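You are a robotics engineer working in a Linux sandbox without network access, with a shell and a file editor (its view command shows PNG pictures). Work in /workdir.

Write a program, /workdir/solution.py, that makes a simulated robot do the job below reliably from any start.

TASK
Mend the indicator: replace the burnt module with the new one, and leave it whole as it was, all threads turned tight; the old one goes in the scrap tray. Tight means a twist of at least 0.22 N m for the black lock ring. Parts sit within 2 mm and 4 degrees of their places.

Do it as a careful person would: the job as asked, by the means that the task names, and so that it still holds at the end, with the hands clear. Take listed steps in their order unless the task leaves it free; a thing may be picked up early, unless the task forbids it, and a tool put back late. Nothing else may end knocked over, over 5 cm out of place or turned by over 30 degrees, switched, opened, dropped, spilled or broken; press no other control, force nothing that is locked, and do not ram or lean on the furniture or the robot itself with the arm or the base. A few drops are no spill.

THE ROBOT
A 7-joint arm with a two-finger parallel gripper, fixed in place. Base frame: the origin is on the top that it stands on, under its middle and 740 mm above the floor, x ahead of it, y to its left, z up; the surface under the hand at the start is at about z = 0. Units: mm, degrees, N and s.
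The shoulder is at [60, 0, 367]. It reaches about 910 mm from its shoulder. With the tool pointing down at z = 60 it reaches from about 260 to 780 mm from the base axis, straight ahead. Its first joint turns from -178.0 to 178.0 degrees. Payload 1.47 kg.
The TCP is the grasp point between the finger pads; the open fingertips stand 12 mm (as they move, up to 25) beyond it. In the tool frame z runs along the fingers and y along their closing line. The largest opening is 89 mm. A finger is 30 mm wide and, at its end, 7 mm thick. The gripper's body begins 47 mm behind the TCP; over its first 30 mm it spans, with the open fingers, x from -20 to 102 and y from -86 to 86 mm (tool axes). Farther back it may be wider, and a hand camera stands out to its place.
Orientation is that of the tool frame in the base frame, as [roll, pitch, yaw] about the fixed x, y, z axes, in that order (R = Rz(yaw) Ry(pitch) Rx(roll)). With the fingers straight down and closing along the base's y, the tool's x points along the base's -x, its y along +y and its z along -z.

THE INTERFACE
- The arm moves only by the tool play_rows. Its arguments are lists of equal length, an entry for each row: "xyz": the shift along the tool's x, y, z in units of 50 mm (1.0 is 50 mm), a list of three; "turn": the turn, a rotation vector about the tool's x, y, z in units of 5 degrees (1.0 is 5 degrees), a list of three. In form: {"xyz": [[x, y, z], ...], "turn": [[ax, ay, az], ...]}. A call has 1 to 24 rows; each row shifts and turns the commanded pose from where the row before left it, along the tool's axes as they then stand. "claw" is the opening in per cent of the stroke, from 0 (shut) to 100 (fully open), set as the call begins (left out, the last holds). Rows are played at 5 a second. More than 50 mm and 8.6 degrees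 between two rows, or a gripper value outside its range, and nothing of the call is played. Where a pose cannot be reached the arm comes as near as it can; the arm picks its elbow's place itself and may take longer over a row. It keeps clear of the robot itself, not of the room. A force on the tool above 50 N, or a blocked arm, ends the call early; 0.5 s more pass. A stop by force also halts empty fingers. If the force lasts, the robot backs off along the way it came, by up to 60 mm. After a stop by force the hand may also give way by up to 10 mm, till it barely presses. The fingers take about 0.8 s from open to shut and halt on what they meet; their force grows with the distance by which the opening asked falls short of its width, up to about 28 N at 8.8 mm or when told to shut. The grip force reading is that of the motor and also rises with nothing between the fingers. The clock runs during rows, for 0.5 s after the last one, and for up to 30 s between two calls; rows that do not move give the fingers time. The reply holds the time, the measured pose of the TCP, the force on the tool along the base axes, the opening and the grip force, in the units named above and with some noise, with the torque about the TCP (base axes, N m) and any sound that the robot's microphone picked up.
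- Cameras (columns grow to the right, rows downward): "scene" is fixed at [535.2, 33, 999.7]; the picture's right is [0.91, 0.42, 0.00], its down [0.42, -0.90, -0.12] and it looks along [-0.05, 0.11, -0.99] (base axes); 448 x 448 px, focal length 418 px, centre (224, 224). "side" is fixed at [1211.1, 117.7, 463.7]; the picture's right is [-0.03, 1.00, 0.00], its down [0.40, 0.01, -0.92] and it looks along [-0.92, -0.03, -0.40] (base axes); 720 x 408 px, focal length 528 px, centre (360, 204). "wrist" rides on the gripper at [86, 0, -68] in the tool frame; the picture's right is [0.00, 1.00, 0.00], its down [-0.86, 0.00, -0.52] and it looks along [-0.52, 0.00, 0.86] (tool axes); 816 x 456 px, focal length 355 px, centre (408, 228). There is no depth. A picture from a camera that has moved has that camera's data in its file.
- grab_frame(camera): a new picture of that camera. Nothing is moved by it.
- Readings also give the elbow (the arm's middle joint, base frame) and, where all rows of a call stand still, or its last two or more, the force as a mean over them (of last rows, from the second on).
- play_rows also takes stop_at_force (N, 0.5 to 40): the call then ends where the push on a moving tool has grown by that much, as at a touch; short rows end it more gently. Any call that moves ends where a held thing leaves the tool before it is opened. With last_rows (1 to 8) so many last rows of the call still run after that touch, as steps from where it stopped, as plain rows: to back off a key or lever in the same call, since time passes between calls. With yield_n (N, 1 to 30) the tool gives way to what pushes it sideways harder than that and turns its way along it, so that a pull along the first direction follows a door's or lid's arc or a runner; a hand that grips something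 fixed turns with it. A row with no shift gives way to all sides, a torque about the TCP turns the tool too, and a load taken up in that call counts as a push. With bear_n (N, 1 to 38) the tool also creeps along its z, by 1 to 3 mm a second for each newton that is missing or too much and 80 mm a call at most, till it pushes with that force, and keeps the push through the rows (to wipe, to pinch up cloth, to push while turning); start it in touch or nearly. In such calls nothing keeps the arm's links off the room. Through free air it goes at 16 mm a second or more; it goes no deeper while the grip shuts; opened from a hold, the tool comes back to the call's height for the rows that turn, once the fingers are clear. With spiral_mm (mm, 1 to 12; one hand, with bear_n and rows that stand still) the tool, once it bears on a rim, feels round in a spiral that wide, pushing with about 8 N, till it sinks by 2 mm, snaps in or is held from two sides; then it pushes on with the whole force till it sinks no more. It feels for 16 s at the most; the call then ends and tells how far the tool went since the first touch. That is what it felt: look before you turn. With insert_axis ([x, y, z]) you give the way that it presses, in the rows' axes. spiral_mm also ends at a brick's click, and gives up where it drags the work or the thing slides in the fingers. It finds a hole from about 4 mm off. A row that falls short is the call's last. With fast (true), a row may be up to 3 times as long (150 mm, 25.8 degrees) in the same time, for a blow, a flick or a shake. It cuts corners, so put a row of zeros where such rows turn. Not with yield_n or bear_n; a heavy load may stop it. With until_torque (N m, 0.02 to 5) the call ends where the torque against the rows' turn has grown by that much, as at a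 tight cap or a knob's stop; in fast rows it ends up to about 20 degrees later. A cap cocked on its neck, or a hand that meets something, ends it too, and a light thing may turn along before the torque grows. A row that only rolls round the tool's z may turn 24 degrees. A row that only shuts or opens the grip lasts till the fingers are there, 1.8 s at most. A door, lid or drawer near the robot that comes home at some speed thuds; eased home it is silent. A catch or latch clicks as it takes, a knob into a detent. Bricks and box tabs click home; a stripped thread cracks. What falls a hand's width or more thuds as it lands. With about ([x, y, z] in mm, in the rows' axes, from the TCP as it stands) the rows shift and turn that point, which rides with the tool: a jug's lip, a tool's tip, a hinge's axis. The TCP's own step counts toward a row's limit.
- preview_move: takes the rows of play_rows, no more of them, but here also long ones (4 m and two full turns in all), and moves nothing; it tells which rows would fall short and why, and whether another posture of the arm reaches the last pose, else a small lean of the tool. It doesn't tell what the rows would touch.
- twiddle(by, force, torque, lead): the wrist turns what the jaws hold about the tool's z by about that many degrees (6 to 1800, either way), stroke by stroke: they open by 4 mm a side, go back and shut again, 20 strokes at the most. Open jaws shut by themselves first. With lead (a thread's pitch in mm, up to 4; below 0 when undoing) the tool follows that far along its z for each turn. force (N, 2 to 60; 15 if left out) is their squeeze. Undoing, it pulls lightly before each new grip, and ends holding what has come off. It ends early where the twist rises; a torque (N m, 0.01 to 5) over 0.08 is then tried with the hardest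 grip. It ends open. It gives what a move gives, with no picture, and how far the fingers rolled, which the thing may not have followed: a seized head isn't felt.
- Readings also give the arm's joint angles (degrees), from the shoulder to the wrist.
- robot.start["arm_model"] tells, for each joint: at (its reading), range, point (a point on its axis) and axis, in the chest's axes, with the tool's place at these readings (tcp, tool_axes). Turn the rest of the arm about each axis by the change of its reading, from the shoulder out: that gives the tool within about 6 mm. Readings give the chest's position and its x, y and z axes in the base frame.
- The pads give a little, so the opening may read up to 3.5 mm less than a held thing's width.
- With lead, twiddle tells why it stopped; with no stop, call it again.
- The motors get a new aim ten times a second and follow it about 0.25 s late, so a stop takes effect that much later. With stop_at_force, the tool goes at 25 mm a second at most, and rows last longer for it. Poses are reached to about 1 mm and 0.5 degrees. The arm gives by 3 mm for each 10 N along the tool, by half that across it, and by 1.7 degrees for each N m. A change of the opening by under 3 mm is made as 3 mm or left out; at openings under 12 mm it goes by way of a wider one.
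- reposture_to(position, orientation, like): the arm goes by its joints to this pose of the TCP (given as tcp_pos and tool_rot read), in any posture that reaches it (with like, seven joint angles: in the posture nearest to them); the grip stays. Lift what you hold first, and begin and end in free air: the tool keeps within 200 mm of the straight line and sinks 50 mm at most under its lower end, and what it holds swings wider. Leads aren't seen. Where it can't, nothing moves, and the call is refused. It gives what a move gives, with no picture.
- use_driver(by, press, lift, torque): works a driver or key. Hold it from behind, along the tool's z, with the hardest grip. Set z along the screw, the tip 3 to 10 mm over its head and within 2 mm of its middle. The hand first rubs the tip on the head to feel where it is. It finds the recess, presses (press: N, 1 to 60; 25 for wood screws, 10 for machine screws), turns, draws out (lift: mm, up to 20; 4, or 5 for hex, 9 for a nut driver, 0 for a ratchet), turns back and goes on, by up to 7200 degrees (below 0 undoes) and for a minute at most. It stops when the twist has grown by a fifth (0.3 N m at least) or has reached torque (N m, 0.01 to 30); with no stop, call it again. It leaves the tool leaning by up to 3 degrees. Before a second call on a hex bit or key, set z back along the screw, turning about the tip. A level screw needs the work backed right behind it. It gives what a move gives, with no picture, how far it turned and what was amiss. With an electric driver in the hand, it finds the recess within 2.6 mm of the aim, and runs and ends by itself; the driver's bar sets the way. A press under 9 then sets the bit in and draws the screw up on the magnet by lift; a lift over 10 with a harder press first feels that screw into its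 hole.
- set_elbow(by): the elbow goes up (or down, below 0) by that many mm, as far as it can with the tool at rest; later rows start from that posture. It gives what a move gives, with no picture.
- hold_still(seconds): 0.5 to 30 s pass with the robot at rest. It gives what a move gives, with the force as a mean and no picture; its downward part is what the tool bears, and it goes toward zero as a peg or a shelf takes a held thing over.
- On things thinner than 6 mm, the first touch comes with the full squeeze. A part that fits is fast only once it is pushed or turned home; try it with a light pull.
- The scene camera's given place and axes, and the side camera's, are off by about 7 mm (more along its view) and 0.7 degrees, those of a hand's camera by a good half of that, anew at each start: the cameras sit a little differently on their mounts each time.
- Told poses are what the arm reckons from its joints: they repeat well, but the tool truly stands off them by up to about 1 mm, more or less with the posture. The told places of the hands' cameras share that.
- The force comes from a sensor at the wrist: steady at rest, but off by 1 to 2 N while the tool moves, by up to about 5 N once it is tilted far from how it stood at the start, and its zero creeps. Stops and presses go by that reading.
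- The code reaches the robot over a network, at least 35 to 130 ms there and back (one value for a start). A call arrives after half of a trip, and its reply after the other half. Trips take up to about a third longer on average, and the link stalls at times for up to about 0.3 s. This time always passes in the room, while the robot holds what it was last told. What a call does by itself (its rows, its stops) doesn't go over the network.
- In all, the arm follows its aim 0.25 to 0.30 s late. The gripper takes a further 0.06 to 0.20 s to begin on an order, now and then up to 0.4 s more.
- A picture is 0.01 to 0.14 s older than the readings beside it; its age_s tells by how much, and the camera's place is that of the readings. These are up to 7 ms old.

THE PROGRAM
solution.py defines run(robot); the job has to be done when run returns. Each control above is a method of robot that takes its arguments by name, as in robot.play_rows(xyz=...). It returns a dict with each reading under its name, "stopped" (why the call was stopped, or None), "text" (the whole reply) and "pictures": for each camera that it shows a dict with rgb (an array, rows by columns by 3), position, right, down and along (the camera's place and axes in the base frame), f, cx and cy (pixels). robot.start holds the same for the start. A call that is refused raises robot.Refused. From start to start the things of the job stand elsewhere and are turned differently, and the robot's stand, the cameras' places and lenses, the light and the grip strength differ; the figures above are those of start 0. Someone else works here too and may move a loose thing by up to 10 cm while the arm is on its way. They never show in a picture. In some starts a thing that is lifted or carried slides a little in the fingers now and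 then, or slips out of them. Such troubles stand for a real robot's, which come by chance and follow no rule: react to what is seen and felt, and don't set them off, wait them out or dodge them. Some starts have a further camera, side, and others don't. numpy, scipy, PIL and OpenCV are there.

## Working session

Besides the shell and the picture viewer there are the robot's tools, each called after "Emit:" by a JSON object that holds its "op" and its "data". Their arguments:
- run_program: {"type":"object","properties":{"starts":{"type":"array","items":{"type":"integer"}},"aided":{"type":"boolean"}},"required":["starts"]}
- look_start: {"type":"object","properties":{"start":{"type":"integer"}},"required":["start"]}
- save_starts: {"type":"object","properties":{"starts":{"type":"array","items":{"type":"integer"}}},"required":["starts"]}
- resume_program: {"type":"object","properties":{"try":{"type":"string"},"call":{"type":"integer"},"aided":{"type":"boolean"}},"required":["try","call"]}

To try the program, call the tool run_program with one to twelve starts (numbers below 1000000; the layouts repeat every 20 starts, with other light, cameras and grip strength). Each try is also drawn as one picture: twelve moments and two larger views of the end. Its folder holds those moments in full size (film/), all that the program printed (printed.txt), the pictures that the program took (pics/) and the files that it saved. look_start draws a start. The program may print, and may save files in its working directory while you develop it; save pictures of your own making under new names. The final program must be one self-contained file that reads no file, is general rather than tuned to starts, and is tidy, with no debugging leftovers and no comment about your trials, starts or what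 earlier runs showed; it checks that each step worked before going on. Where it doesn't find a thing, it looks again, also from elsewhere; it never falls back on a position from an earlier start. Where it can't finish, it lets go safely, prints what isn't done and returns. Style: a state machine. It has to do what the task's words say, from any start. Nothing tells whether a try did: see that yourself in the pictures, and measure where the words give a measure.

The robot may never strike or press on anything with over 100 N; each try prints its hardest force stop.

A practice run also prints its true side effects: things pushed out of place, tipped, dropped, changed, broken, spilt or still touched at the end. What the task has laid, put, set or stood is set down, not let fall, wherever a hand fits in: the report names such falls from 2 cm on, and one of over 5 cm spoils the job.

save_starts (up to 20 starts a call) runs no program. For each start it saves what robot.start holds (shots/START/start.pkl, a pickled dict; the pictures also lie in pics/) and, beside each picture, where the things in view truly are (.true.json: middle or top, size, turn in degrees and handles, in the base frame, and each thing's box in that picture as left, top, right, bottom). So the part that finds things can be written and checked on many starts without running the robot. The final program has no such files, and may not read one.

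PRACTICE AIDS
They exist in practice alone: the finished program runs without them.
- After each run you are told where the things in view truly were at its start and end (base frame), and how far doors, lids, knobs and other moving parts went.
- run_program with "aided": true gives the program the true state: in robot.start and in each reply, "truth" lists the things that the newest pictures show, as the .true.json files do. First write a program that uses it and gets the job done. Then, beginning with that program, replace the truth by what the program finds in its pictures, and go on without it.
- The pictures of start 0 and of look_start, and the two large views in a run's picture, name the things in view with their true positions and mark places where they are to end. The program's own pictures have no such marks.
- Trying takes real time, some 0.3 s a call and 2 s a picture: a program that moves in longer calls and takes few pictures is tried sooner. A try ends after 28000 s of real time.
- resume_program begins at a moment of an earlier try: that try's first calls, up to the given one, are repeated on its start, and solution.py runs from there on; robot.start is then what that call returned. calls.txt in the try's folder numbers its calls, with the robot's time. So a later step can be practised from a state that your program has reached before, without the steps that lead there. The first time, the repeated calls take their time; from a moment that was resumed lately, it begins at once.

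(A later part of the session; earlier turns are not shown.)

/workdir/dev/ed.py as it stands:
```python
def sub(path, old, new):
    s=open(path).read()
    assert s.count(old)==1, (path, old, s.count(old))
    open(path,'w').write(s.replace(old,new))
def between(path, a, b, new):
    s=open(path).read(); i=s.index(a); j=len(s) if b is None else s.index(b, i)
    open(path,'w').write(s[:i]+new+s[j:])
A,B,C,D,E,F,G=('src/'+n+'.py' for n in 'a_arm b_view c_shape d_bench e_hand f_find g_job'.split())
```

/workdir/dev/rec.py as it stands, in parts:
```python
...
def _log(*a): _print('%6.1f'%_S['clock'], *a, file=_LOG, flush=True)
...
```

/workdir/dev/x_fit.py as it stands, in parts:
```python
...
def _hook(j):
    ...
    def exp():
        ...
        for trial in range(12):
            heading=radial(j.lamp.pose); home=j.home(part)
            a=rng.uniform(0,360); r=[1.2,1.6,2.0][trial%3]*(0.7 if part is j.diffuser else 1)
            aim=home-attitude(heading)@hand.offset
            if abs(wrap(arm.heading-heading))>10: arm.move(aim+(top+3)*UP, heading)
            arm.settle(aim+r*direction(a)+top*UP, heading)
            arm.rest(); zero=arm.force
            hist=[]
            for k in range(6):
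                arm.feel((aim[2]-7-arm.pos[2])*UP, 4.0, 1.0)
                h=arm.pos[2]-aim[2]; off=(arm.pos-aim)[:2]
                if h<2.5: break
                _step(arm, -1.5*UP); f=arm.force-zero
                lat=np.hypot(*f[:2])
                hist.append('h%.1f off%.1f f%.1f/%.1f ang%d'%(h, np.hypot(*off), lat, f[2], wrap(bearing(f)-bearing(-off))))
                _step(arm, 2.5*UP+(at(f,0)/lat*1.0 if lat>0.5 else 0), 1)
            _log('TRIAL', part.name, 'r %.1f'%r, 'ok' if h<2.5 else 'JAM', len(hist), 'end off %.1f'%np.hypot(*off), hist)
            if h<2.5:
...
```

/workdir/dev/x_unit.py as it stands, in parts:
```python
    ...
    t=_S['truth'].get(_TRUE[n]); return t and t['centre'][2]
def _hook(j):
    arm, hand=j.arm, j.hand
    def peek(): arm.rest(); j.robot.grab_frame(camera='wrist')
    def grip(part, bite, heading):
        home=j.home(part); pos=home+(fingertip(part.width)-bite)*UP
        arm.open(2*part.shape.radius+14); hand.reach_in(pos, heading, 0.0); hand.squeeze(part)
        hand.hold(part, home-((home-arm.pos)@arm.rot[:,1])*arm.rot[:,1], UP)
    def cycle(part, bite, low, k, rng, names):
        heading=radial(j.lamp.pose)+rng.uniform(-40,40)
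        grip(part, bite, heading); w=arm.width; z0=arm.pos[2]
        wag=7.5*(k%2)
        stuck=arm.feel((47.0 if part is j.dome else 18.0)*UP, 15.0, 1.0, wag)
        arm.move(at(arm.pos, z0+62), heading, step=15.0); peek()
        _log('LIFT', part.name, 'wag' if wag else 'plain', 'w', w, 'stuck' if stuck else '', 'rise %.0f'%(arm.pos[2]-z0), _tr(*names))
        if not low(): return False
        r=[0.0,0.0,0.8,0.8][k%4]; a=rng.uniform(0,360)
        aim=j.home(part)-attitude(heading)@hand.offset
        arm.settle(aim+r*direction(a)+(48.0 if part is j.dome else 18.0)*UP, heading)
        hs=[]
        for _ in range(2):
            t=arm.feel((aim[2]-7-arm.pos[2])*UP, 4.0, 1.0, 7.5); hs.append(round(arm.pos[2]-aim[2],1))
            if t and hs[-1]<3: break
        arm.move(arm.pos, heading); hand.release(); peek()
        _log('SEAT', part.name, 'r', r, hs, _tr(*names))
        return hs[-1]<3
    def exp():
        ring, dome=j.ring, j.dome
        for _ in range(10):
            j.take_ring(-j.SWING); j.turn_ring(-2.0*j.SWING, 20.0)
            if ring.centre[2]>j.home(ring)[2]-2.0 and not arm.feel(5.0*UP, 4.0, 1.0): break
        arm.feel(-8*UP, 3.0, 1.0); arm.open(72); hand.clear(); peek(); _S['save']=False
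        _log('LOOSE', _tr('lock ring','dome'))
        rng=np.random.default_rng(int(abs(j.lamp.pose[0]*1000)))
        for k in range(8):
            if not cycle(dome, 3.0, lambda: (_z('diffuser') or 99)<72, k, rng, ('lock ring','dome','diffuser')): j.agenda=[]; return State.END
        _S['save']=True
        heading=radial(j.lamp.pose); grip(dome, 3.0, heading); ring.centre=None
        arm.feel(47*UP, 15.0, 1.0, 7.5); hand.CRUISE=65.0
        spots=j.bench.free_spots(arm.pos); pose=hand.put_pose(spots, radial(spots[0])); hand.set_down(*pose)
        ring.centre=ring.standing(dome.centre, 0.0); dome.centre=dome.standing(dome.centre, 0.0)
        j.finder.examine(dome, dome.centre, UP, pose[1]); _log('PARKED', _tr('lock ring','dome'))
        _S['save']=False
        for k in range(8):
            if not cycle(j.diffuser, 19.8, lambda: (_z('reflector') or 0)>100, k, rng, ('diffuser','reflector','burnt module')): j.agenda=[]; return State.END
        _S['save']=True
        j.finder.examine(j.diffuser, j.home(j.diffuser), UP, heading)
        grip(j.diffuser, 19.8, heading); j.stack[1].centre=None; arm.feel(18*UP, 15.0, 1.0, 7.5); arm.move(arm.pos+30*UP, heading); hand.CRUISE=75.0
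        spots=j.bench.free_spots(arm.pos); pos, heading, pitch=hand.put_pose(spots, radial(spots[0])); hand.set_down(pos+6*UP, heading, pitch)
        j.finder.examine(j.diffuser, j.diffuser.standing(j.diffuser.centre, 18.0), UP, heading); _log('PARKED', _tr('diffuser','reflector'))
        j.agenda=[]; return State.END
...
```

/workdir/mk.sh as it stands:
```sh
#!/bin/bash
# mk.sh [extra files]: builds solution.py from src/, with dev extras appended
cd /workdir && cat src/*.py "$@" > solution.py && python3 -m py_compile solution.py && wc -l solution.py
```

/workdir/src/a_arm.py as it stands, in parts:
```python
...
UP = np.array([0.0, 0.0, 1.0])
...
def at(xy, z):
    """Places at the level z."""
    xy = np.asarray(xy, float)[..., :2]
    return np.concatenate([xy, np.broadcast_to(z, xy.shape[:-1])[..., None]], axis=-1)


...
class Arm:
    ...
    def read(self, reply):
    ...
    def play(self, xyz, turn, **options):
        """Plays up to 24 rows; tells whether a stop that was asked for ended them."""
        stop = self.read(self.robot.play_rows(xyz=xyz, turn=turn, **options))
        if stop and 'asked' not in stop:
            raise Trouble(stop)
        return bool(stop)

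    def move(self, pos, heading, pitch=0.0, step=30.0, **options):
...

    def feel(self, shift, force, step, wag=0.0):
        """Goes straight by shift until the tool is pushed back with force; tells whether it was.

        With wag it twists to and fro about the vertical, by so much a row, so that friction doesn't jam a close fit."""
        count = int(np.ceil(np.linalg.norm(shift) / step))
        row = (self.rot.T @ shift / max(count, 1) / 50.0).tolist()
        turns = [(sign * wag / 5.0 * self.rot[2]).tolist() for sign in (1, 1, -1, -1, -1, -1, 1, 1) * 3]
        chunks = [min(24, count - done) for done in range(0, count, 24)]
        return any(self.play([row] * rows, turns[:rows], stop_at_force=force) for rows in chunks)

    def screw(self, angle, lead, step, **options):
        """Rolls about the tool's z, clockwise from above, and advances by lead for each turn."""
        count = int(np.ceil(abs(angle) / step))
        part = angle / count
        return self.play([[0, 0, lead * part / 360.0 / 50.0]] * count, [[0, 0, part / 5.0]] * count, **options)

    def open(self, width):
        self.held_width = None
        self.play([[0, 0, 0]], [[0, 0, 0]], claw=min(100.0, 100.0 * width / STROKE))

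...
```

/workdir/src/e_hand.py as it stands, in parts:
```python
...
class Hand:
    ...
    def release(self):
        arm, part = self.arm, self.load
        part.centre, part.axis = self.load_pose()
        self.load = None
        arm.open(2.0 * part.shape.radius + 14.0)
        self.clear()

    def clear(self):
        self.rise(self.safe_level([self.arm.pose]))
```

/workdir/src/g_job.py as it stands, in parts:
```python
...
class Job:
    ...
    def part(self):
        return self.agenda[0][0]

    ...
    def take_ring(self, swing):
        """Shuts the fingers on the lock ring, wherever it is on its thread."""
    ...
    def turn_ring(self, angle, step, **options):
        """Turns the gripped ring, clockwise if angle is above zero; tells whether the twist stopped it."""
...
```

```bash
cd /workdir; for d in runs/027_*; do echo $d; grep "LIFT\|SEAT\|LOOSE\|ABORT\|STOP\|PARKED" $d/log.txt | cut -c1-200; done
```

```text
runs/027_start100
 126.8 LOOSE lock:0,1,z48,t0 dome:0,-0,z65,t0
 151.7 LIFT dome plain w 42.0  rise 62 lock:-1,1,z105,t0 dome:0,-0,z127,t0 diff:0,-0,z70,t0
 168.5 SEAT dome r 0.0 [np.float64(1.0)] lock:0,1,z48,t0 dome:1,1,z65,t0 diff:None
 190.9 LIFT dome wag w 42.0  rise 62 lock:1,-0,z104,t0 dome:1,-0,z127,t0 diff:1,-0,z70,t0
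 210.2 SEAT dome r 0.0 [np.float64(1.2)] lock:0,1,z48,t0 dome:0,-0,z65,t0 diff:None
 230.4 LIFT dome plain w 42.0  rise 62 lock:1,1,z105,t0 dome:1,1,z128,t0 diff:1,-0,z70,t0
 253.5 SEAT dome r 0.8 [np.float64(-0.2)] lock:0,1,z48,t0 dome:1,1,z65,t0 diff:None
 269.6    STOP play_rows stopped in row 3: the force on the tool passed its limit at 52 N (the readings are from after the stop); the commanded pose is now the measured one [447.5, 69.9, 99.3] [0.3, 0
 269.6 ABORT stopped in row 3: the force on the tool passed its limit at 52 N (the readings are from after the stop); the commanded pose is now the measured one
runs/027_start102
 129.1 LOOSE lock:-0,0,z48,t0 dome:-0,0,z65,t0
 160.0 LIFT dome plain w 41.9  rise 61 lock:-0,0,z104,t1 dome:-0,0,z127,t1 diff:-0,0,z70,t0
 179.1 SEAT dome r 0.0 [np.float64(-6.6)] lock:-0,0,z48,t0 dome:-0,0,z65,t0 diff:None
 191.3    STOP play_rows stopped in row 4: the held thing left the tool; the commanded pose is now the measured one [449.8, -30.1, 141.2] [0.2, 0.5, -0.2]
 191.3 ABORT it slipped out of the fingers
runs/027_start103
 121.6 LOOSE lock:-0,1,z48,t0 dome:-0,1,z65,t0
 144.2 LIFT dome plain w 42.0  rise 61 lock:1,1,z104,t1 dome:1,1,z127,t1 diff:-0,1,z70,t0
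 163.6 SEAT dome r 0.0 [np.float64(26.5), np.float64(0.4)] lock:-0,1,z48,t0 dome:1,1,z65,t0 diff:None
 175.4    STOP play_rows stopped in row 4: the held thing left the tool; the commanded pose is now the measured one [550.6, 69.5, 147.4] [0.2, 0.1, 0.3]
 175.4 ABORT it slipped out of the fingers
runs/027_start107
 130.9 LOOSE lock:-0,0,z48,t0 dome:-0,0,z65,t0
 146.4    STOP play_rows stopped in row 4: the held thing left the tool; the commanded pose is now the measured one [501.2, 119.3, 146.0] [-0.1, 0.1, 0.4]
 146.4 ABORT it slipped out of the fingers
runs/027_start108
 135.9 LOOSE lock:0,0,z48,t0 dome:0,0,z65,t0
 161.3 LIFT dome plain w 41.2  rise 62 lock:0,0,z105,t0 dome:0,-1,z128,t0 diff:0,0,z70,t0
 178.7 SEAT dome r 0.0 [np.float64(-0.1)] lock:0,0,z48,t0 dome:0,0,z65,t0 diff:None
 188.8    STOP play_rows stopped in row 4: the held thing left the tool; the commanded pose is now the measured one [449.1, 69.8, 142.4] [0.6, -0.2, 0.0]
 188.8 ABORT it slipped out of the fingers
runs/027_start109
 121.3 LOOSE lock:-0,0,z48,t0 dome:-0,0,z65,t0
 148.9 LIFT dome plain w 42.0  rise 62 lock:-0,1,z105,t0 dome:-0,0,z127,t0 diff:-0,0,z70,t0
 169.8 SEAT dome r 0.0 [np.float64(0.1)] lock:-0,0,z48,t0 dome:1,0,z65,t0 diff:None
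 181.2    STOP play_rows stopped in row 4: the held thing left the tool; the commanded pose is now the measured one [279.3, 448.1, 142.3] [-0.1, -0.3, -0.7]
 181.2 ABORT it slipped out of the fingers
runs/027_start110
 126.6 LOOSE lock:1,0,z48,t0 dome:1,0,z65,t0
 150.9 LIFT dome plain w 41.7  rise 63 lock:2,0,z106,t1 dome:2,0,z128,t1 diff:1,-1,z70,t0
 168.5 SEAT dome r 0.0 [np.float64(0.3)] lock:1,0,z48,t0 dome:2,0,z65,t0 diff:None
 180.0    STOP play_rows stopped in row 4: the held thing left the tool; the commanded pose is now the measured one [498.6, 20.1, 143.9] [0.0, 0.3, 0.0]
 180.0 ABORT it slipped out of the fingers
runs/027_start117
 125.7 LOOSE lock:-0,-0,z48,t0 dome:-0,-0,z65,t0
 150.9 LIFT dome plain w 41.5  rise 62 lock:-0,1,z104,t1 dome:-0,1,z127,t1 diff:-0,-1,z70,t0
 171.8 SEAT dome r 0.0 [np.float64(0.2)] lock:-0,-0,z48,t0 dome:-0,-0,z65,t0 diff:None
 183.2    STOP play_rows stopped in row 4: the held thing left the tool; the commanded pose is now the measured one [399.9, 20.6, 139.6] [-0.1, 0.3, -0.2]
 183.2 ABORT it slipped out of the fingers
runs/027_start41
 125.6 LOOSE lock:1,-1,z48,t0 dome:1,-1,z65,t0
 156.2 LIFT dome plain w 42.0  rise 61 lock:1,0,z104,t0 dome:1,0,z127,t0 diff:1,-1,z70,t0
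 174.3 SEAT dome r 0.0 [np.float64(0.1)] lock:1,-1,z48,t0 dome:2,-1,z65,t0 diff:None
 191.5    STOP play_rows stopped in row 4: the held thing left the tool; the commanded pose is now the measured one [398.7, -369.8, 142.2] [-0.1, 0.5, -0.2]
 191.5 ABORT it slipped out of the fingers
runs/027_start59
 156.8 LOOSE lock:0,0,z48,t0 dome:0,0,z65,t0
 187.1 LIFT dome plain w 41.3  rise 62 lock:0,0,z105,t0 dome:0,0,z127,t0 diff:0,0,z70,t0
 205.5 SEAT dome r 0.0 [np.float64(0.1)] lock:0,0,z48,t0 dome:1,0,z65,t0 diff:None
 223.2    STOP play_rows stopped in row 4: the held thing left the tool; the commanded pose is now the measured one [349.6, -80.6, 138.8] [0.2, 0.1, 0.5]
 223.2 ABORT it slipped out of the fingers
```

```bash
cd /workdir; for s in 107 102 109 100; do echo $s; awk '$1>105' runs/027_start$s/log.txt | cut -c1-170; done
```

```text
107
 112.6   turn (-160.0, 20.0) {} False by -160.2 [500.1 120.3  62.7] [-3.4, -0.6, 2.5] Tz -0.04 w 57.2
 113.9   feel 5.0 True [500.1 120.3  62.7] p -0.1 [-1.4, 0.4, 0.0] 
 124.0   turn (-160.0, 20.0) {} False by -160.3 [500.3 119.7  63.7] [0.5, -0.1, 0.4] Tz 0.0 w 56.8
 125.6   feel 5.0 False [500.6 119.6  68.6] p 0.1 [0.2, -0.2, -0.3] 
 127.5   feel -8.0 True [500.1 119.8  63.6] p 0.1 [0.1, 0.4, 0.7] 
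 130.9 LOOSE lock:-0,0,z48,t0 dome:-0,0,z65,t0
 139.7   feel -30.9 False [500.3 119.6  88.5] p -0.2 [0.3, 0.1, 0.5] 
 145.2   feel 47.0 True [500.3 118.9  91.6] p -0.1 [0.5, 0.3, -0.8] foot 48.9 off [-0.27 -0.63]
 146.4    STOP play_rows stopped in row 4: the held thing left the tool; the commanded pose is now the measured one [501.2, 119.3, 146.0] [-0.1, 0.1, 0.4]
 146.4 ABORT it slipped out of the fingers
 146.4 !! not done: the lock ring is not seen to be home and tight
 146.4 end; setbacks 0 cpu 4
102
 110.1   turn (-160.0, 20.0) {} False by -159.9 [450.1 -29.7  63.6] [-0.3, 2.9, 0.4] Tz -0.03 w 57.7
 111.5   feel 5.0 True [450.1 -29.7  63.6] p -0.0 [-0.2, 0.9, -0.5] 
 121.9   turn (-160.0, 20.0) {} False by -160.3 [450.2 -30.   64.1] [-0.2, 0.4, -0.1] Tz 0.0 w 57.7
 123.6   feel 5.0 False [450.6 -31.   69.2] p -0.1 [0.1, 0.5, -0.5] 
 125.5   feel -8.0 True [449.7 -30.3  64.4] p -0.1 [-1.6, -0.2, 1.6] 
 129.1 LOOSE lock:-0,0,z48,t0 dome:-0,0,z65,t0
 138.7   unfold [-42.  13.  35. 145. -16.  26.  12.] -> [ -6. -14.   1. 129.   0.  64.  -1.]
 143.4   feel -31.8 False [450.8 -30.9  87.8] p -0.0 [0.3, -0.1, -0.1] 
 157.9   feel 47.0 False [450.4 -30.  134. ] p -0.0 [0.5, 0.5, -0.4] foot 91.1 off [-0.27  0.09]
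 160.0 LIFT dome plain w 41.9  rise 61 lock:-0,0,z104,t1 dome:-0,0,z127,t1 diff:-0,0,z70,t0
 174.4   feel -55.4 True [450.3 -30.4  80.3] p -0.2 [-2.3, 1.5, 1.2] foot 37.4 off [-0.59 -0.14]
 179.1 SEAT dome r 0.0 [np.float64(-6.6)] lock:-0,0,z48,t0 dome:-0,0,z65,t0 diff:None
 184.1   feel -24.7 False [450.3 -30.3  88.7] p -0.2 [0.3, 0.3, -0.3] 
 190.0   feel 47.0 True [450.2 -30.2  92.4] p 0.1 [0.4, 0.3, -1.4] foot 49.7 off [-0.01 -0.03]
 191.3    STOP play_rows stopped in row 4: the held thing left the tool; the commanded pose is now the measured one [449.8, -30.1, 141.2] [0.2, 0.5, -0.2]
 191.3 ABORT it slipped out of the fingers
 191.3 !! not done: the lock ring is not seen to be home and tight
 191.3 end; setbacks 0 cpu 4
109
 114.2   turn (-160.0, 20.0) {} False by -160.1 [279.9 450.   64.8] [0.0, 0.3, -0.3] Tz 0.0 w 57.6
 115.8   feel 5.0 False [279.5 450.1  69.3] p -0.3 [-0.1, 0.0, -0.7] 
 117.9   feel -8.0 True [280.1 450.3  64.6] p -0.3 [-0.2, 0.0, 0.4] 
 121.3 LOOSE lock:-0,0,z48,t0 dome:-0,0,z65,t0
 130.6   feel -31.2 False [279.5 449.   88.6] p 0.2 [-0.1, -0.3, -0.2] 
 146.9   feel 47.0 False [280.5 449.4 133.6] p -0.2 [-0.3, 0.0, -0.8] foot 91.4 off [-0.1  -0.18]
 148.9 LIFT dome plain w 42.0  rise 62 lock:-0,1,z105,t0 dome:-0,0,z127,t0 diff:-0,0,z70,t0
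 164.9   feel -54.7 True [280.9 449.9  86.3] p -0.2 [0.2, -0.2, -0.3] foot 44.1 off [ 0.29 -0.71]
 169.8 SEAT dome r 0.0 [np.float64(0.1)] lock:-0,0,z48,t0 dome:1,0,z65,t0 diff:None
 173.0   feel -31.5 False [279.9 449.8  88.7] p -0.1 [0.1, -0.1, -0.7] 
 179.9   feel 47.0 True [280.2 449.9  93.1] p 0.2 [0.4, 0.5, -2.6] foot 49.5 off [0.05 0.05]
 181.2    STOP play_rows stopped in row 4: the held thing left the tool; the commanded pose is now the measured one [279.3, 448.1, 142.3] [-0.1, -0.3, -0.7]
 181.2 ABORT it slipped out of the fingers
 181.2 !! not done: the lock ring is not seen to be home and tight
 181.2 end; setbacks 0 cpu 4
100
 108.5   turn (-160.0, 20.0) {} False by -160.4 [450.  70.  64.] [1.0, 1.8, 0.2] Tz 0.03 w 57.1
 109.6   feel 5.0 True [450.  70.  64.] p 0.5 [0.3, 0.4, 0.6] 
 120.0   turn (-160.0, 20.0) {} False by -160.3 [449.7  69.8  64.9] [0.1, 2.2, 0.3] Tz 0.0 w 57.5
 121.5   feel 5.0 False [449.7  69.5  69.7] p -0.0 [0.0, 0.1, 0.2] 
 123.4   feel -8.0 True [449.7  69.6  65. ] p -0.0 [0.1, 0.5, 0.6] 
 126.8 LOOSE lock:0,1,z48,t0 dome:0,-0,z65,t0
 135.3   feel -30.8 False [450.2  69.7  88.7] p -0.0 [0.0, -0.6, 0.4] 
 149.4   feel 47.0 False [450.3  69.4 133. ] p -0.0 [0.1, -0.2, 0.0] foot 90.7 off [0.42 0.05]
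 151.7 LIFT dome plain w 42.0  rise 62 lock:-1,1,z105,t0 dome:0,-0,z127,t0 diff:0,-0,z70,t0
 164.0   feel -54.8 True [450.6  69.5  87.3] p 0.2 [-0.2, -0.4, 0.8] foot 45.0 off [0.73 0.32]
 168.5 SEAT dome r 0.0 [np.float64(1.0)] lock:0,1,z48,t0 dome:1,1,z65,t0 diff:None
 172.7   feel -32.6 False [449.4  68.7  88.3] p 0.1 [0.0, -0.1, 0.2] 
 188.7   feel 47.0 False [450.   69.6 133.6] p -0.1 [-0.3, -0.3, -0.4] foot 91.0 off [0.4  0.07]
 190.9 LIFT dome wag w 42.0  rise 62 lock:1,-0,z104,t0 dome:1,-0,z127,t0 diff:1,-0,z70,t0
 205.7   feel -54.6 True [450.2  69.4  87.8] p -0.1 [-0.5, 0.3, 0.0] foot 45.2 off [0.68 0.05]
 210.2 SEAT dome r 0.0 [np.float64(1.2)] lock:0,1,z48,t0 dome:0,-0,z65,t0 diff:None
 215.0   feel -32.7 False [449.9  69.6  88.7] p 0.2 [-0.2, -0.3, -0.1] 
 228.1   feel 47.0 False [450.2  69.8 133.6] p -0.2 [0.0, -0.5, -0.4] foot 90.7 off [0.29 0.35]
 230.4 LIFT dome plain w 42.0  rise 62 lock:1,1,z105,t0 dome:1,1,z128,t0 diff:1,-0,z70,t0
 249.0   feel -54.6 True [449.6  69.1  86.7] p 0.1 [-0.1, -0.6, 0.3] foot 43.8 off [-0.21 -0.25]
 253.5 SEAT dome r 0.8 [np.float64(-0.2)] lock:0,1,z48,t0 dome:1,1,z65,t0 diff:None
 258.2   feel -31.3 False [449.9  69.9  88.4] p -0.1 [0.1, -0.5, 0.2] 
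 268.6   feel 47.0 True [449.4  70.2  92.4] p 0.3 [0.4, -0.5, -0.9] foot 49.8 off [-0.28  0.5 ]
 269.6    STOP play_rows stopped in row 3: the force on the tool passed its limit at 52 N (the readings are from after the stop); the commanded pose is now the measured o
 269.6 ABORT stopped in row 3: the force on the tool passed its limit at 52 N (the readings are from after the stop); the commanded pose is now the measured one
 269.6 !! not done: the lock ring is not seen to be home and tight
 269.6 end; setbacks 0 cpu 5
```

```bash
cd /workdir; python3 - <<'E'
exec(open('dev/ed.py').read())
between(A, '    def feel(self', '    def screw(self', '''    def feel(self, shift, force, step, twists=(0.0,)):
        """Goes straight by shift until the tool is pushed back with force; tells whether it was.

        On the way it turns anticlockwise about the vertical, row by row, by the angles of twists over and over."""
        count = int(np.ceil(np.linalg.norm(shift) / step))
        row = (self.rot.T @ shift / max(count, 1) / 50.0).tolist()
        turns = [(angle / 5.0 * self.rot[2]).tolist() for angle in np.resize(twists, count)]
        chunks = [turns[done:done + 24] for done in range(0, count, 24)]
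        return any(self.play([row] * len(chunk), chunk, stop_at_force=force) for chunk in chunks)

''')
X='dev/x_unit.py'
sub(X, "def _hook(j):\n", "WAG=(7.5,7.5,-7.5,-7.5,-7.5,-7.5,7.5,7.5); UNW=(5.0,)*12+(-5.0,)*12\ndef _hook(j):\n")
sub(X, "wag=7.5*(k%2)\n", "wag=UNW if part is j.dome or k%2 else (0.0,)\n")
sub(X, "        arm.move(at(arm.pos, z0+62), heading, step=15.0); peek()\n", "        if stuck:\n            _log('LIFT STUCK', part.name, arm.pos[2]-z0); hand.release(); j.take_ring(-j.SWING); j.turn_ring(-2.0*j.SWING, 20.0); arm.open(72); hand.clear(); return True\n        arm.move(at(arm.pos, z0+62), heading, step=15.0); peek()\n")
sub(X, "'wag' if wag else 'plain'", "'unw' if wag[0] else 'plain'")
sub(X, "4.0, 1.0, 7.5); hs.append(round(arm.pos[2]-aim[2],1))", "4.0, 1.0, WAG); hs.append(round(float(arm.pos[2]-aim[2]),1))")
sub(X, "arm.feel(-8*UP, 3.0, 1.0); arm.open(72)", "arm.feel(-8*UP, 3.0, 1.0, (2.0,)); arm.open(72)")
sub(X, "        for k in range(8):\n            if not cycle(dome", "        for k in range(6):\n            if not cycle(dome")
sub(X, "arm.feel(47*UP, 15.0, 1.0, 7.5); hand.CRUISE", "arm.feel(47*UP, 15.0, 1.0, UNW); hand.CRUISE")
sub(X, "arm.feel(18*UP, 15.0, 1.0, 7.5)", "arm.feel(18*UP, 15.0, 1.0)")
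sub(X, "rng.uniform(-40,40)", "rng.uniform(-40,30)")
E
./mk.sh dev/rec.py dev/x_unit.py
```

```text
1602 solution.py
```

Emit:
{"op": "run_program", "data": {"starts": [100,103,107,108,109,110,117,41], "aided": true}}

```text
start 100: the program ran to its end; ended at 677 s after 412 calls; force stops 0; side effects: none; picture: runs/028_start100/film.png
truly, at the start (base frame, mm): new module middle [682.0, 67.0, 11.0], turned -154.0 degrees; amber dome middle [450.0, 70.0, 65.0], turned 180.0 degrees; black lock ring middle [450.0, 70.0, 43.0], turned 180.0 degrees; scrap top [230.0, -20.0, 4.0], turned 180.0 degrees; leaflet middle [405.0, -258.0, 133.0], turned 172.0 degrees; scrap tray middle [230.0, -20.0, 10.0], turned 180.0 degrees; spares tray middle [682.0, 67.0, 10.0], turned -154.0 degrees
truly, at the end (base frame, mm): new module middle [682.0, 67.0, 11.0], turned -154.0 degrees; reflector cup middle [451.0, 200.0, 12.0], turned -160.0 degrees; white diffuser middle [452.0, 200.0, 26.0], turned -160.0 degrees; amber dome middle [461.0, -60.0, 21.0], turned 96.0 degrees; black lock ring middle [461.0, -60.0, 8.0], turned 5.0 degrees; burnt module middle [450.0, 70.0, 51.0], turned 180.0 degrees; scrap top [230.0, -20.0, 4.0], turned 180.0 degrees; spares tray middle [682.0, 67.0, 10.0], turned -154.0 degrees; scrap tray middle [230.0, -20.0, 10.0], turned 180.0 degrees
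676 not done: the lock ring is not seen to be home and tight

start 103: the program ran to its end; ended at 679 s after 396 calls; force stops 0; side effects: none; picture: runs/028_start103/film.png
truly, at the start (base frame, mm): new module middle [732.0, 13.0, 11.0], turned -179.0 degrees; amber dome middle [550.0, 70.0, 65.0], turned 180.0 degrees; black lock ring middle [550.0, 70.0, 43.0], turned 180.0 degrees; scrap top [330.0, -20.0, 4.0], turned 180.0 degrees; scrap tray middle [330.0, -20.0, 10.0], turned 180.0 degrees; leaflet middle [441.0, -255.0, 133.0], turned -175.0 degrees; spares tray middle [732.0, 13.0, 10.0], turned -179.0 degrees
truly, at the end (base frame, mm): new module middle [732.0, 13.0, 11.0], turned -179.0 degrees; reflector cup middle [550.0, -50.0, 12.0], turned -167.0 degrees; white diffuser middle [551.0, -50.0, 26.0], turned -167.0 degrees; amber dome middle [549.0, 199.0, 21.0], turned -15.0 degrees; black lock ring middle [550.0, 199.0, 8.0], turned -83.0 degrees; burnt module middle [550.0, 70.0, 51.0], turned 180.0 degrees; scrap top [330.0, -20.0, 4.0], turned 180.0 degrees; spares tray middle [732.0, 13.0, 10.0], turned -179.0 degrees; leaflet middle [441.0, -255.0, 133.0], turned -175.0 degrees; scrap tray middle [330.0, -20.0, 10.0], turned 180.0 degrees
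679 not done: the lock ring is not seen to be home and tight

start 107: the program ran to its end; ended at 389 s after 227 calls; force stops 1, the hardest at 53 N; side effects: rw lens is still touched; picture: runs/028_start107/film.png
truly, at the start (base frame, mm): new module middle [692.0, 61.0, 11.0], turned -172.0 degrees; amber dome middle [500.0, 120.0, 65.0], turned 180.0 degrees; black lock ring middle [500.0, 120.0, 43.0], turned 180.0 degrees; scrap tray middle [280.0, 30.0, 10.0], turned 180.0 degrees; leaflet middle [487.0, -167.0, 133.0], turned -174.0 degrees
truly, at the end (base frame, mm): new module middle [692.0, 61.0, 11.0], turned -172.0 degrees; amber dome middle [500.0, 120.0, 70.0], turned 118.0 degrees; black lock ring middle [500.0, 120.0, 48.0], turned 58.0 degrees; scrap top [280.0, 30.0, 4.0], turned 180.0 degrees; spares tray middle [692.0, 61.0, 10.0], turned -172.0 degrees; scrap tray middle [280.0, 30.0, 10.0], turned 180.0 degrees; leaflet middle [487.0, -167.0, 133.0], turned -174.0 degrees
389 not done: the lock ring is not seen to be home and tight

start 108: the program ran to its end; ended at 251 s after 144 calls; force stops 0; side effects: none; picture: runs/028_start108/film.png
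truly, at the start (base frame, mm): new module middle [594.0, 9.0, 11.0], turned 150.0 degrees; amber dome middle [450.0, 70.0, 65.0], turned 180.0 degrees; black lock ring middle [450.0, 70.0, 43.0], turned 180.0 degrees; scrap top [230.0, -20.0, 4.0], turned 180.0 degrees; spares tray middle [594.0, 9.0, 10.0], turned 150.0 degrees; scrap tray middle [230.0, -20.0, 10.0], turned 180.0 degrees
truly, at the end (base frame, mm): new module middle [594.0, 9.0, 11.0], turned 150.0 degrees; amber dome middle [450.0, 69.0, 65.0], turned -134.0 degrees; black lock ring middle [450.0, 70.0, 48.0], turned -59.0 degrees; scrap top [230.0, -20.0, 4.0], turned 180.0 degrees; spares tray middle [594.0, 9.0, 10.0], turned 150.0 degrees; scrap tray middle [230.0, -20.0, 10.0], turned 180.0 degrees; leaflet middle [475.0, -248.0, 133.0], turned -172.0 degrees
251 not done: the lock ring is not seen to be home and tight

start 109: the program ran to its end; ended at 678 s after 416 calls; force stops 0; side effects: none; picture: runs/028_start109/film.png
truly, at the start (base frame, mm): new module middle [323.0, 640.0, 11.0], turned -112.0 degrees; amber dome middle [280.0, 450.0, 65.0], turned -90.0 degrees; black lock ring middle [280.0, 450.0, 43.0], turned -90.0 degrees; scrap top [370.0, 230.0, 4.0], turned -90.0 degrees; scrap tray middle [370.0, 230.0, 10.0], turned -90.0 degrees; leaflet middle [558.0, 441.0, 133.0], turned -90.0 degrees; spares tray middle [323.0, 640.0, 10.0], turned -112.0 degrees
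truly, at the end (base frame, mm): new module middle [323.0, 640.0, 11.0], turned -112.0 degrees; reflector cup middle [170.0, 570.0, 12.0], turned -99.0 degrees; white diffuser middle [170.0, 569.0, 26.0], turned -98.0 degrees; amber dome middle [149.0, 451.0, 21.0], turned 129.0 degrees; black lock ring middle [150.0, 450.0, 8.0], turned -139.0 degrees; burnt module middle [280.0, 450.0, 51.0], turned -90.0 degrees; scrap top [370.0, 230.0, 4.0], turned -90.0 degrees; spares tray middle [323.0, 640.0, 10.0], turned -112.0 degrees; leaflet middle [558.0, 441.0, 133.0], turned -90.0 degrees; scrap tray middle [370.0, 230.0, 10.0], turned -90.0 degrees
678 not done: the lock ring is not seen to be home and tight

start 110: the program ran to its end; ended at 379 s after 209 calls; force stops 1, the hardest at 50 N; side effects: rw lens is still touched; picture: runs/028_start110/film.png
truly, at the start (base frame, mm): new module middle [652.0, -40.0, 11.0], turned 169.0 degrees; amber dome middle [500.0, 20.0, 65.0], turned 180.0 degrees; black lock ring middle [500.0, 20.0, 43.0], turned 180.0 degrees; scrap tray middle [280.0, -70.0, 10.0], turned 180.0 degrees; spares tray middle [652.0, -40.0, 10.0], turned 169.0 degrees
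truly, at the end (base frame, mm): new module middle [652.0, -40.0, 11.0], turned 169.0 degrees; amber dome middle [499.0, 20.0, 70.0], turned 70.0 degrees; black lock ring middle [500.0, 20.0, 48.0], turned 20.0 degrees; spares tray middle [652.0, -40.0, 10.0], turned 169.0 degrees; scrap tray middle [280.0, -70.0, 10.0], turned 180.0 degrees; leaflet middle [579.0, -278.0, 133.0], turned 178.0 degrees
378 not done: the lock ring is not seen to be home and tight

start 117: the program ran to its end; ended at 164 s after 92 calls; force stops 1, the hardest at 50 N; side effects: rw lens is still touched; picture: runs/028_start117/film.png
truly, at the start (base frame, mm): new module middle [547.0, -84.0, 11.0], turned -178.0 degrees; amber dome middle [400.0, 20.0, 65.0], turned 180.0 degrees; black lock ring middle [400.0, 20.0, 43.0], turned 180.0 degrees; scrap top [180.0, -70.0, 4.0], turned 180.0 degrees; spares tray middle [547.0, -84.0, 10.0], turned -178.0 degrees
truly, at the end (base frame, mm): new module middle [547.0, -84.0, 11.0], turned -178.0 degrees; amber dome middle [400.0, 21.0, 76.0], turned -165.0 degrees; black lock ring middle [400.0, 22.0, 54.0], turned 61.0 degrees; scrap top [180.0, -70.0, 4.0], turned 180.0 degrees; spares tray middle [547.0, -84.0, 10.0], turned -178.0 degrees; scrap tray middle [180.0, -70.0, 10.0], turned 180.0 degrees; leaflet middle [333.0, -274.0, 133.0], turned -177.0 degrees
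164 not done: the lock ring is not seen to be home and tight

start 41: the program ran to its end; ended at 663 s after 384 calls; force stops 0; side effects: none; picture: runs/028_start41/film.png
truly, at the start (base frame, mm): new module middle [191.0, -401.0, 11.0], turned 5.0 degrees; amber dome middle [400.0, -370.0, 65.0], turned 0.0 degrees; black lock ring middle [400.0, -370.0, 43.0], turned 0.0 degrees; scrap top [620.0, -280.0, 4.0], turned 0.0 degrees; leaflet middle [402.0, -104.0, 133.0], turned 1.0 degrees; spares tray middle [191.0, -401.0, 10.0], turned 5.0 degrees; scrap tray middle [620.0, -280.0, 10.0], turned 0.0 degrees
truly, at the end (base frame, mm): new module middle [191.0, -401.0, 11.0], turned 5.0 degrees; reflector cup middle [531.0, -381.0, 12.0], turned 3.0 degrees; white diffuser middle [531.0, -381.0, 26.0], turned 1.0 degrees; amber dome middle [391.0, -500.0, 21.0], turned -159.0 degrees; black lock ring middle [391.0, -500.0, 8.0], turned -67.0 degrees; burnt module middle [400.0, -370.0, 51.0], turned 0.0 degrees; scrap top [620.0, -280.0, 4.0], turned 0.0 degrees; scrap tray middle [620.0, -280.0, 10.0], turned 0.0 degrees; leaflet middle [402.0, -104.0, 133.0], turned 1.0 degrees; spares tray middle [191.0, -401.0, 10.0], turned 5.0 degrees
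663 not done: the lock ring is not seen to be home and tight
```

```bash
cd /workdir; for d in runs/028_*; do echo $d; grep "LIFT\|SEAT\|LOOSE\|ABORT\|STOP\|PARKED\|study" $d/log.txt | cut -c8-150; done
```

```text
runs/028_start100
LOOSE lock:-0,1,z48,t0 dome:-0,1,z65,t0
LIFT STUCK dome 6.5
LIFT STUCK dome 5.700000000000003
LIFT STUCK dome 5.200000000000003
LIFT STUCK dome 5.1000000000000085
LIFT STUCK dome 7.599999999999994
LIFT STUCK dome 5.8999999999999915
  study dome like 0.00/0.52 n26 raw [474.05 -48.09  43.92] tilt 42.9 -> [474.05 -48.09  43.92] #11 T ([461.0, -60.0, 21.0], 'tilt', 0, 'yaw', 9
PARKED lock:11,-129,z8,t0 dome:11,-129,z21,t0
LIFT diffuser plain w 35.3  rise 62 diff:1,-0,z132,t0 refl:1,-0,z118,t0 burn:-0,1,z51,t0
SEAT diffuser r 0.0 [-0.2] diff:-0,1,z70,t0 refl:1,1,z56,t0 burn:None
LIFT diffuser unw w 34.9  rise 62 diff:-0,1,z132,t0 refl:-0,1,z118,t0 burn:-0,1,z51,t0
SEAT diffuser r 0.0 [0.0] diff:-0,-0,z70,t0 refl:1,-0,z56,t0 burn:None
LIFT diffuser plain w 34.9  rise 63 diff:-0,-0,z132,t0 refl:-0,-0,z118,t0 burn:-0,1,z51,t0
SEAT diffuser r 0.8 [-0.1] diff:-0,1,z70,t0 refl:1,1,z56,t0 burn:None
LIFT diffuser unw w 34.9  rise 62 diff:1,1,z132,t0 refl:1,1,z119,t0 burn:-0,1,z51,t0
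SEAT diffuser r 0.8 [-0.1] diff:-0,1,z70,t0 refl:1,1,z56,t0 burn:None
LIFT diffuser plain w 35.3  rise 62 diff:-0,1,z132,t1 refl:-0,1,z118,t1 burn:-0,1,z51,t0
SEAT diffuser r 0.0 [0.1] diff:1,1,z70,t0 refl:1,1,z56,t0 burn:None
LIFT diffuser unw w 35.3  rise 62 diff:-0,-0,z132,t1 refl:-0,-0,z118,t1 burn:-0,1,z51,t0
SEAT diffuser r 0.0 [-0.1] diff:1,1,z70,t0 refl:1,1,z56,t0 burn:None
LIFT diffuser plain w 35.3  rise 62 diff:1,-0,z132,t0 refl:1,-0,z118,t0 burn:-0,1,z51,t0
SEAT diffuser r 0.8 [-0.3] diff:1,1,z70,t0 refl:-0,1,z56,t0 burn:None
LIFT diffuser unw w 35.7  rise 62 diff:-0,1,z132,t0 refl:-0,1,z118,t0 burn:-0,1,z51,t0
SEAT diffuser r 0.8 [-0.3] diff:1,1,z70,t0 refl:1,1,z56,t0 burn:None
  study diffuser like 0.81/0.81 n2 raw [450.95  70.07  69.94] tilt 0.6 -> [450.95  70.07  69.94] #13 T ([451.0, 70.0, 70.0], 'tilt', 0, 'yaw', 
  study diffuser like 0.94/0.94 n2 raw [451.57 199.88  26.09] tilt 0.3 -> [451.57 199.88  26.09] #15 T ([452.0, 200.0, 26.0], 'tilt', 0, 'yaw',
PARKED diff:2,131,z26,t0 refl:1,131,z12,t0
runs/028_start103
LOOSE lock:-1,0,z48,t0 dome:0,0,z65,t0
LIFT dome unw w 41.6  rise 62 lock:0,0,z105,t0 dome:0,-1,z127,t0 diff:0,-1,z70,t0
SEAT dome r 0.0 [0.3] lock:-1,0,z48,t0 dome:0,0,z65,t0 diff:None
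LIFT STUCK dome 5.900000000000006
LIFT dome unw w 41.6  rise 62 lock:-1,0,z104,t0 dome:-1,0,z127,t0 diff:0,-1,z70,t0
SEAT dome r 0.8 [5.8, 0.9] lock:-1,0,z48,t0 dome:0,0,z65,t0 diff:None
LIFT STUCK dome 5.599999999999994
LIFT dome unw w 42.0  rise 61 lock:-1,0,z103,t0 dome:-1,0,z126,t0 diff:-1,0,z70,t0
SEAT dome r 0.0 [0.9] lock:-1,0,z48,t0 dome:-1,0,z65,t0 diff:None
LIFT STUCK dome 5.1000000000000085
  study dome like 0.00/0.35 n26 raw [562.76 184.04  42.13] tilt 30.6 -> [562.76 184.04  42.13] #11 T ([549.0, 199.0, 21.0], 'tilt', 0, 'yaw', -
PARKED lock:-1,129,z8,t0 dome:-2,129,z21,t0
LIFT diffuser plain w 35.5  rise 61 diff:-1,0,z131,t1 refl:-1,0,z117,t1 burn:-1,0,z51,t0
SEAT diffuser r 0.0 [0.2] diff:0,0,z70,t0 refl:0,0,z56,t0 burn:None
LIFT diffuser unw w 35.5  rise 61 diff:0,-1,z131,t0 refl:0,-1,z118,t0 burn:-1,0,z51,t0
SEAT diffuser r 0.0 [0.1] diff:0,0,z70,t0 refl:0,0,z56,t0 burn:None
LIFT diffuser plain w 35.1  rise 63 diff:0,0,z133,t1 refl:0,0,z119,t1 burn:-1,0,z51,t0
SEAT diffuser r 0.8 [-0.1] diff:0,0,z70,t0 refl:0,0,z56,t0 burn:None
LIFT diffuser unw w 35.1  rise 63 diff:1,0,z132,t1 refl:0,0,z119,t1 burn:-1,0,z51,t0
SEAT diffuser r 0.8 [0.1] diff:0,0,z70,t0 refl:0,0,z56,t0 burn:None
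LIFT diffuser plain w 35.1  rise 62 diff:0,0,z131,t0 refl:0,0,z118,t0 burn:-1,0,z51,t0
SEAT diffuser r 0.0 [0.1] diff:0,0,z70,t0 refl:0,-1,z56,t0 burn:None
LIFT diffuser unw w 35.1  rise 62 diff:-1,-1,z131,t0 refl:-1,-1,z118,t0 burn:-1,0,z51,t0
SEAT diffuser r 0.0 [0.1] diff:0,0,z70,t0 refl:0,0,z56,t0 burn:None
LIFT diffuser plain w 35.5  rise 62 diff:0,-1,z132,t1 refl:0,-1,z119,t1 burn:-1,0,z51,t0
SEAT diffuser r 0.8 [0.1] diff:0,0,z70,t0 refl:0,0,z56,t0 burn:None
LIFT diffuser unw w 35.1  rise 62 diff:1,1,z132,t0 refl:0,0,z119,t0 burn:-1,0,z51,t0
SEAT diffuser r 0.8 [-0.6] diff:0,0,z70,t0 refl:-1,0,z56,t0 burn:None
  study diffuser like 0.79/0.79 n2 raw [550.9   69.71  69.59] tilt 0.1 -> [550.9   69.71  69.59] #13 T ([551.0, 70.0, 70.0], 'tilt', 0, 'yaw', 
  study diffuser like 0.92/0.92 n2 raw [551.1  -49.55  26.04] tilt 0.5 -> [551.1  -49.55  26.04] #15 T ([551.0, -50.0, 26.0], 'tilt', 0, 'yaw',
PARKED diff:0,-120,z26,t0 refl:-1,-120,z12,t0
runs/028_start107
LOOSE lock:-0,0,z48,t0 dome:-0,0,z65,t0
LIFT dome unw w 41.2  rise 62 lock:-0,-1,z105,t0 dome:-1,0,z127,t0 diff:-0,0,z70,t0
SEAT dome r 0.0 [0.0] lock:-0,0,z48,t0 dome:1,0,z65,t0 diff:None
LIFT STUCK dome 4.299999999999997
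LIFT STUCK dome 5.700000000000003
LIFT STUCK dome 5.299999999999997
LIFT STUCK dome 5.700000000000003
LIFT STUCK dome 5.300000000000011
   STOP play_rows stopped in row 3: the force on the tool passed its limit at 53 N (the readings are from after the stop); the commanded pose i
ABORT stopped in row 3: the force on the tool passed its limit at 53 N (the readings are from after the stop); the commanded pose is now the me
runs/028_start108
LOOSE lock:0,0,z48,t0 dome:0,0,z65,t0
LIFT dome unw w 42.1  rise 62 lock:0,0,z103,t2 dome:0,-1,z125,t2 diff:-1,-1,z70,t0
SEAT dome r 0.0 [2.5] lock:0,0,z48,t0 dome:1,0,z65,t0 diff:None
LIFT STUCK dome 8.599999999999994
LIFT dome unw w 42.1  rise 62 lock:0,0,z102,t0 dome:1,0,z124,t0 diff:0,1,z70,t0
SEAT dome r 0.8 [29.4, 29.2] lock:0,0,z48,t0 dome:0,-1,z65,t0 diff:None
runs/028_start109
LOOSE lock:-0,0,z48,t0 dome:-0,0,z65,t0
LIFT STUCK dome 5.5
LIFT STUCK dome 4.8999999999999915
LIFT dome unw w 42.0  rise 62 lock:-1,-1,z104,t1 dome:-1,0,z127,t1 diff:-0,0,z70,t0
SEAT dome r 0.8 [1.1] lock:-0,0,z48,t0 dome:1,0,z65,t0 diff:None
LIFT STUCK dome 6.299999999999997
LIFT STUCK dome 7.599999999999994
LIFT dome unw w 41.6  rise 62 lock:-0,0,z104,t0 dome:-0,0,z127,t0 diff:-0,0,z70,t0
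SEAT dome r 0.0 [0.1] lock:-0,0,z48,t0 dome:-0,1,z65,t0 diff:None
  study dome like 0.00/0.41 n26 raw [133.25 459.94  43.11] tilt 30.7 -> [133.25 459.94  43.11] #11 T ([149.0, 451.0, 21.0], 'tilt', 0, 'yaw', 1
PARKED lock:-130,0,z8,t0 dome:-131,1,z21,t0
LIFT diffuser plain w 35.2  rise 62 diff:-1,-1,z131,t1 refl:-1,0,z118,t1 burn:-0,0,z51,t0
SEAT diffuser r 0.0 [0.0] diff:-1,0,z70,t0 refl:-1,0,z56,t0 burn:None
LIFT diffuser unw w 35.2  rise 62 diff:-1,-1,z132,t1 refl:-1,-1,z118,t1 burn:-0,0,z51,t0
SEAT diffuser r 0.0 [0.1] diff:-1,0,z70,t0 refl:-0,0,z56,t0 burn:None
LIFT diffuser plain w 35.2  rise 62 diff:-1,-1,z132,t0 refl:-0,0,z118,t0 burn:-0,0,z51,t0
SEAT diffuser r 0.8 [0.2] diff:1,0,z70,t0 refl:1,0,z56,t0 burn:None
LIFT diffuser unw w 35.2  rise 62 diff:-0,0,z132,t0 refl:-0,0,z119,t0 burn:-0,0,z51,t0
SEAT diffuser r 0.8 [-0.0] diff:1,0,z70,t0 refl:1,0,z56,t0 burn:None
LIFT diffuser plain w 35.2  rise 62 diff:1,0,z131,t0 refl:1,0,z118,t0 burn:-0,0,z51,t0
SEAT diffuser r 0.0 [-0.1] diff:-0,1,z70,t0 refl:-0,1,z56,t0 burn:None
LIFT diffuser unw w 35.2  rise 62 diff:-0,1,z132,t0 refl:-0,1,z118,t0 burn:-0,0,z51,t0
SEAT diffuser r 0.0 [0.1] diff:-0,0,z70,t0 refl:1,1,z56,t0 burn:None
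LIFT diffuser plain w 35.6  rise 61 diff:1,1,z131,t0 refl:1,1,z118,t0 burn:-0,0,z51,t0
SEAT diffuser r 0.8 [-0.2] diff:-0,1,z70,t0 refl:-0,1,z56,t0 burn:None
LIFT diffuser unw w 35.2  rise 63 diff:-0,1,z132,t0 refl:-0,1,z119,t0 burn:-0,0,z51,t0
SEAT diffuser r 0.8 [-0.1] diff:-0,0,z70,t0 refl:1,0,z56,t0 burn:None
  study diffuser like 0.80/0.80 n2 raw [279.98 449.68  69.42] tilt 0.2 -> [279.98 449.68  69.42] #13 T ([280.0, 450.0, 70.0], 'tilt', 0, 'yaw',
  study diffuser like 0.88/0.88 n2 raw [169.86 569.52  25.73] tilt 0.1 -> [169.86 569.52  25.73] #15 T ([170.0, 569.0, 26.0], 'tilt', 0, 'yaw',
PARKED diff:-110,119,z26,t0 refl:-110,120,z12,t0
runs/028_start110
LOOSE lock:1,-1,z48,t0 dome:1,-1,z65,t0
LIFT dome unw w 42.0  rise 62 lock:1,0,z105,t0 dome:1,-1,z127,t0 diff:2,0,z70,t0
SEAT dome r 0.0 [0.3] lock:1,0,z48,t0 dome:1,-1,z65,t0 diff:None
LIFT dome unw w 41.7  rise 62 lock:1,0,z104,t0 dome:1,0,z127,t0 diff:1,0,z70,t0
SEAT dome r 0.0 [0.6] lock:1,0,z48,t0 dome:1,-1,z65,t0 diff:None
LIFT STUCK dome 5.300000000000011
LIFT STUCK dome 4.8999999999999915
LIFT STUCK dome 5.200000000000003
LIFT STUCK dome 5.3999999999999915
   STOP play_rows stopped in row 3: the force on the tool passed its limit at 50 N (the readings are from after the stop); the commanded pose i
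ABORT stopped in row 3: the force on the tool passed its limit at 50 N (the readings are from after the stop); the commanded pose is now the me
runs/028_start117
LOOSE lock:-0,-0,z48,t0 dome:-0,-0,z65,t0
LIFT dome unw w 41.5  rise 62 lock:-0,-0,z105,t0 dome:-0,1,z127,t0 diff:-0,-0,z70,t0
   STOP play_rows stopped in row 20: the force on the tool passed its limit at 50 N (the readings are from after the stop); the commanded pose 
ABORT stopped in row 20: the force on the tool passed its limit at 50 N (the readings are from after the stop); the commanded pose is now the m
runs/028_start41
LOOSE lock:1,-1,z48,t0 dome:2,0,z65,t0
LIFT dome unw w 42.0  rise 62 lock:-0,-1,z103,t0 dome:1,-1,z126,t0 diff:1,-1,z70,t0
SEAT dome r 0.0 [1.8] lock:1,-1,z48,t0 dome:1,-2,z65,t0 diff:None
LIFT STUCK dome 5.299999999999997
LIFT STUCK dome 5.200000000000003
LIFT dome unw w 42.0  rise 62 lock:-0,-1,z104,t1 dome:-0,-1,z126,t1 diff:1,-1,z70,t0
SEAT dome r 0.8 [1.7] lock:1,-1,z48,t0 dome:1,-2,z65,t0 diff:None
LIFT STUCK dome 5.799999999999997
LIFT STUCK dome 6.299999999999997
  study dome like 0.00/0.39 n26 raw [ 401.98 -516.88   42.42] tilt 27.3 -> [ 401.98 -516.88   42.42] #11 T ([391.0, -500.0, 21.0], 'tilt', 0, '
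PARKED lock:-8,-131,z8,t0 dome:-8,-131,z21,t0
LIFT diffuser plain w 35.6  rise 62 diff:-0,0,z132,t0 refl:-0,0,z118,t0 burn:1,-1,z51,t0
SEAT diffuser r 0.0 [-0.1] diff:-0,0,z70,t0 refl:1,0,z56,t0 burn:None
LIFT diffuser unw w 35.2  rise 62 diff:1,-1,z132,t0 refl:1,-1,z118,t0 burn:1,-1,z51,t0
SEAT diffuser r 0.0 [0.0] diff:-0,-1,z70,t0 refl:-0,-1,z56,t0 burn:None
LIFT diffuser plain w 35.6  rise 62 diff:-0,0,z132,t0 refl:-0,0,z118,t0 burn:1,-1,z51,t0
SEAT diffuser r 0.8 [0.0] diff:1,-1,z70,t0 refl:1,-1,z56,t0 burn:None
LIFT diffuser unw w 35.2  rise 62 diff:1,-1,z132,t0 refl:2,-1,z118,t0 burn:1,-1,z51,t0
SEAT diffuser r 0.8 [-0.2] diff:2,-1,z70,t0 refl:2,-1,z56,t0 burn:None
LIFT diffuser plain w 35.2  rise 62 diff:1,-1,z132,t0 refl:1,-1,z118,t0 burn:1,-1,z51,t0
SEAT diffuser r 0.0 [-0.1] diff:2,-1,z70,t0 refl:2,-1,z56,t0 burn:None
LIFT diffuser unw w 35.2  rise 62 diff:1,0,z132,t0 refl:1,0,z118,t0 burn:1,-1,z51,t0
SEAT diffuser r 0.0 [-0.0] diff:2,-2,z70,t0 refl:1,-1,z56,t0 burn:None
LIFT diffuser plain w 35.2  rise 62 diff:1,-2,z132,t1 refl:1,-2,z118,t1 burn:1,-1,z51,t0
SEAT diffuser r 0.8 [0.1] diff:1,-2,z70,t0 refl:1,-1,z56,t0 burn:None
LIFT diffuser unw w 35.2  rise 62 diff:1,-1,z132,t1 refl:1,-1,z118,t0 burn:1,-1,z51,t0
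SEAT diffuser r 0.8 [-0.1] diff:2,-1,z70,t0 refl:2,-1,z56,t0 burn:None
  study diffuser like 0.79/0.79 n2 raw [ 400.16 -369.84   69.82] tilt 0.6 -> [ 400.16 -369.84   69.82] #13 T ([401.0, -370.0, 70.0], 'tilt', 0,
  study diffuser like 0.92/0.92 n2 raw [ 530.52 -380.45   25.79] tilt 0.7 -> [ 530.52 -380.45   25.79] #15 T ([531.0, -381.0, 26.0], 'tilt', 0,
PARKED diff:132,-12,z26,t0 refl:132,-12,z12,t0
```

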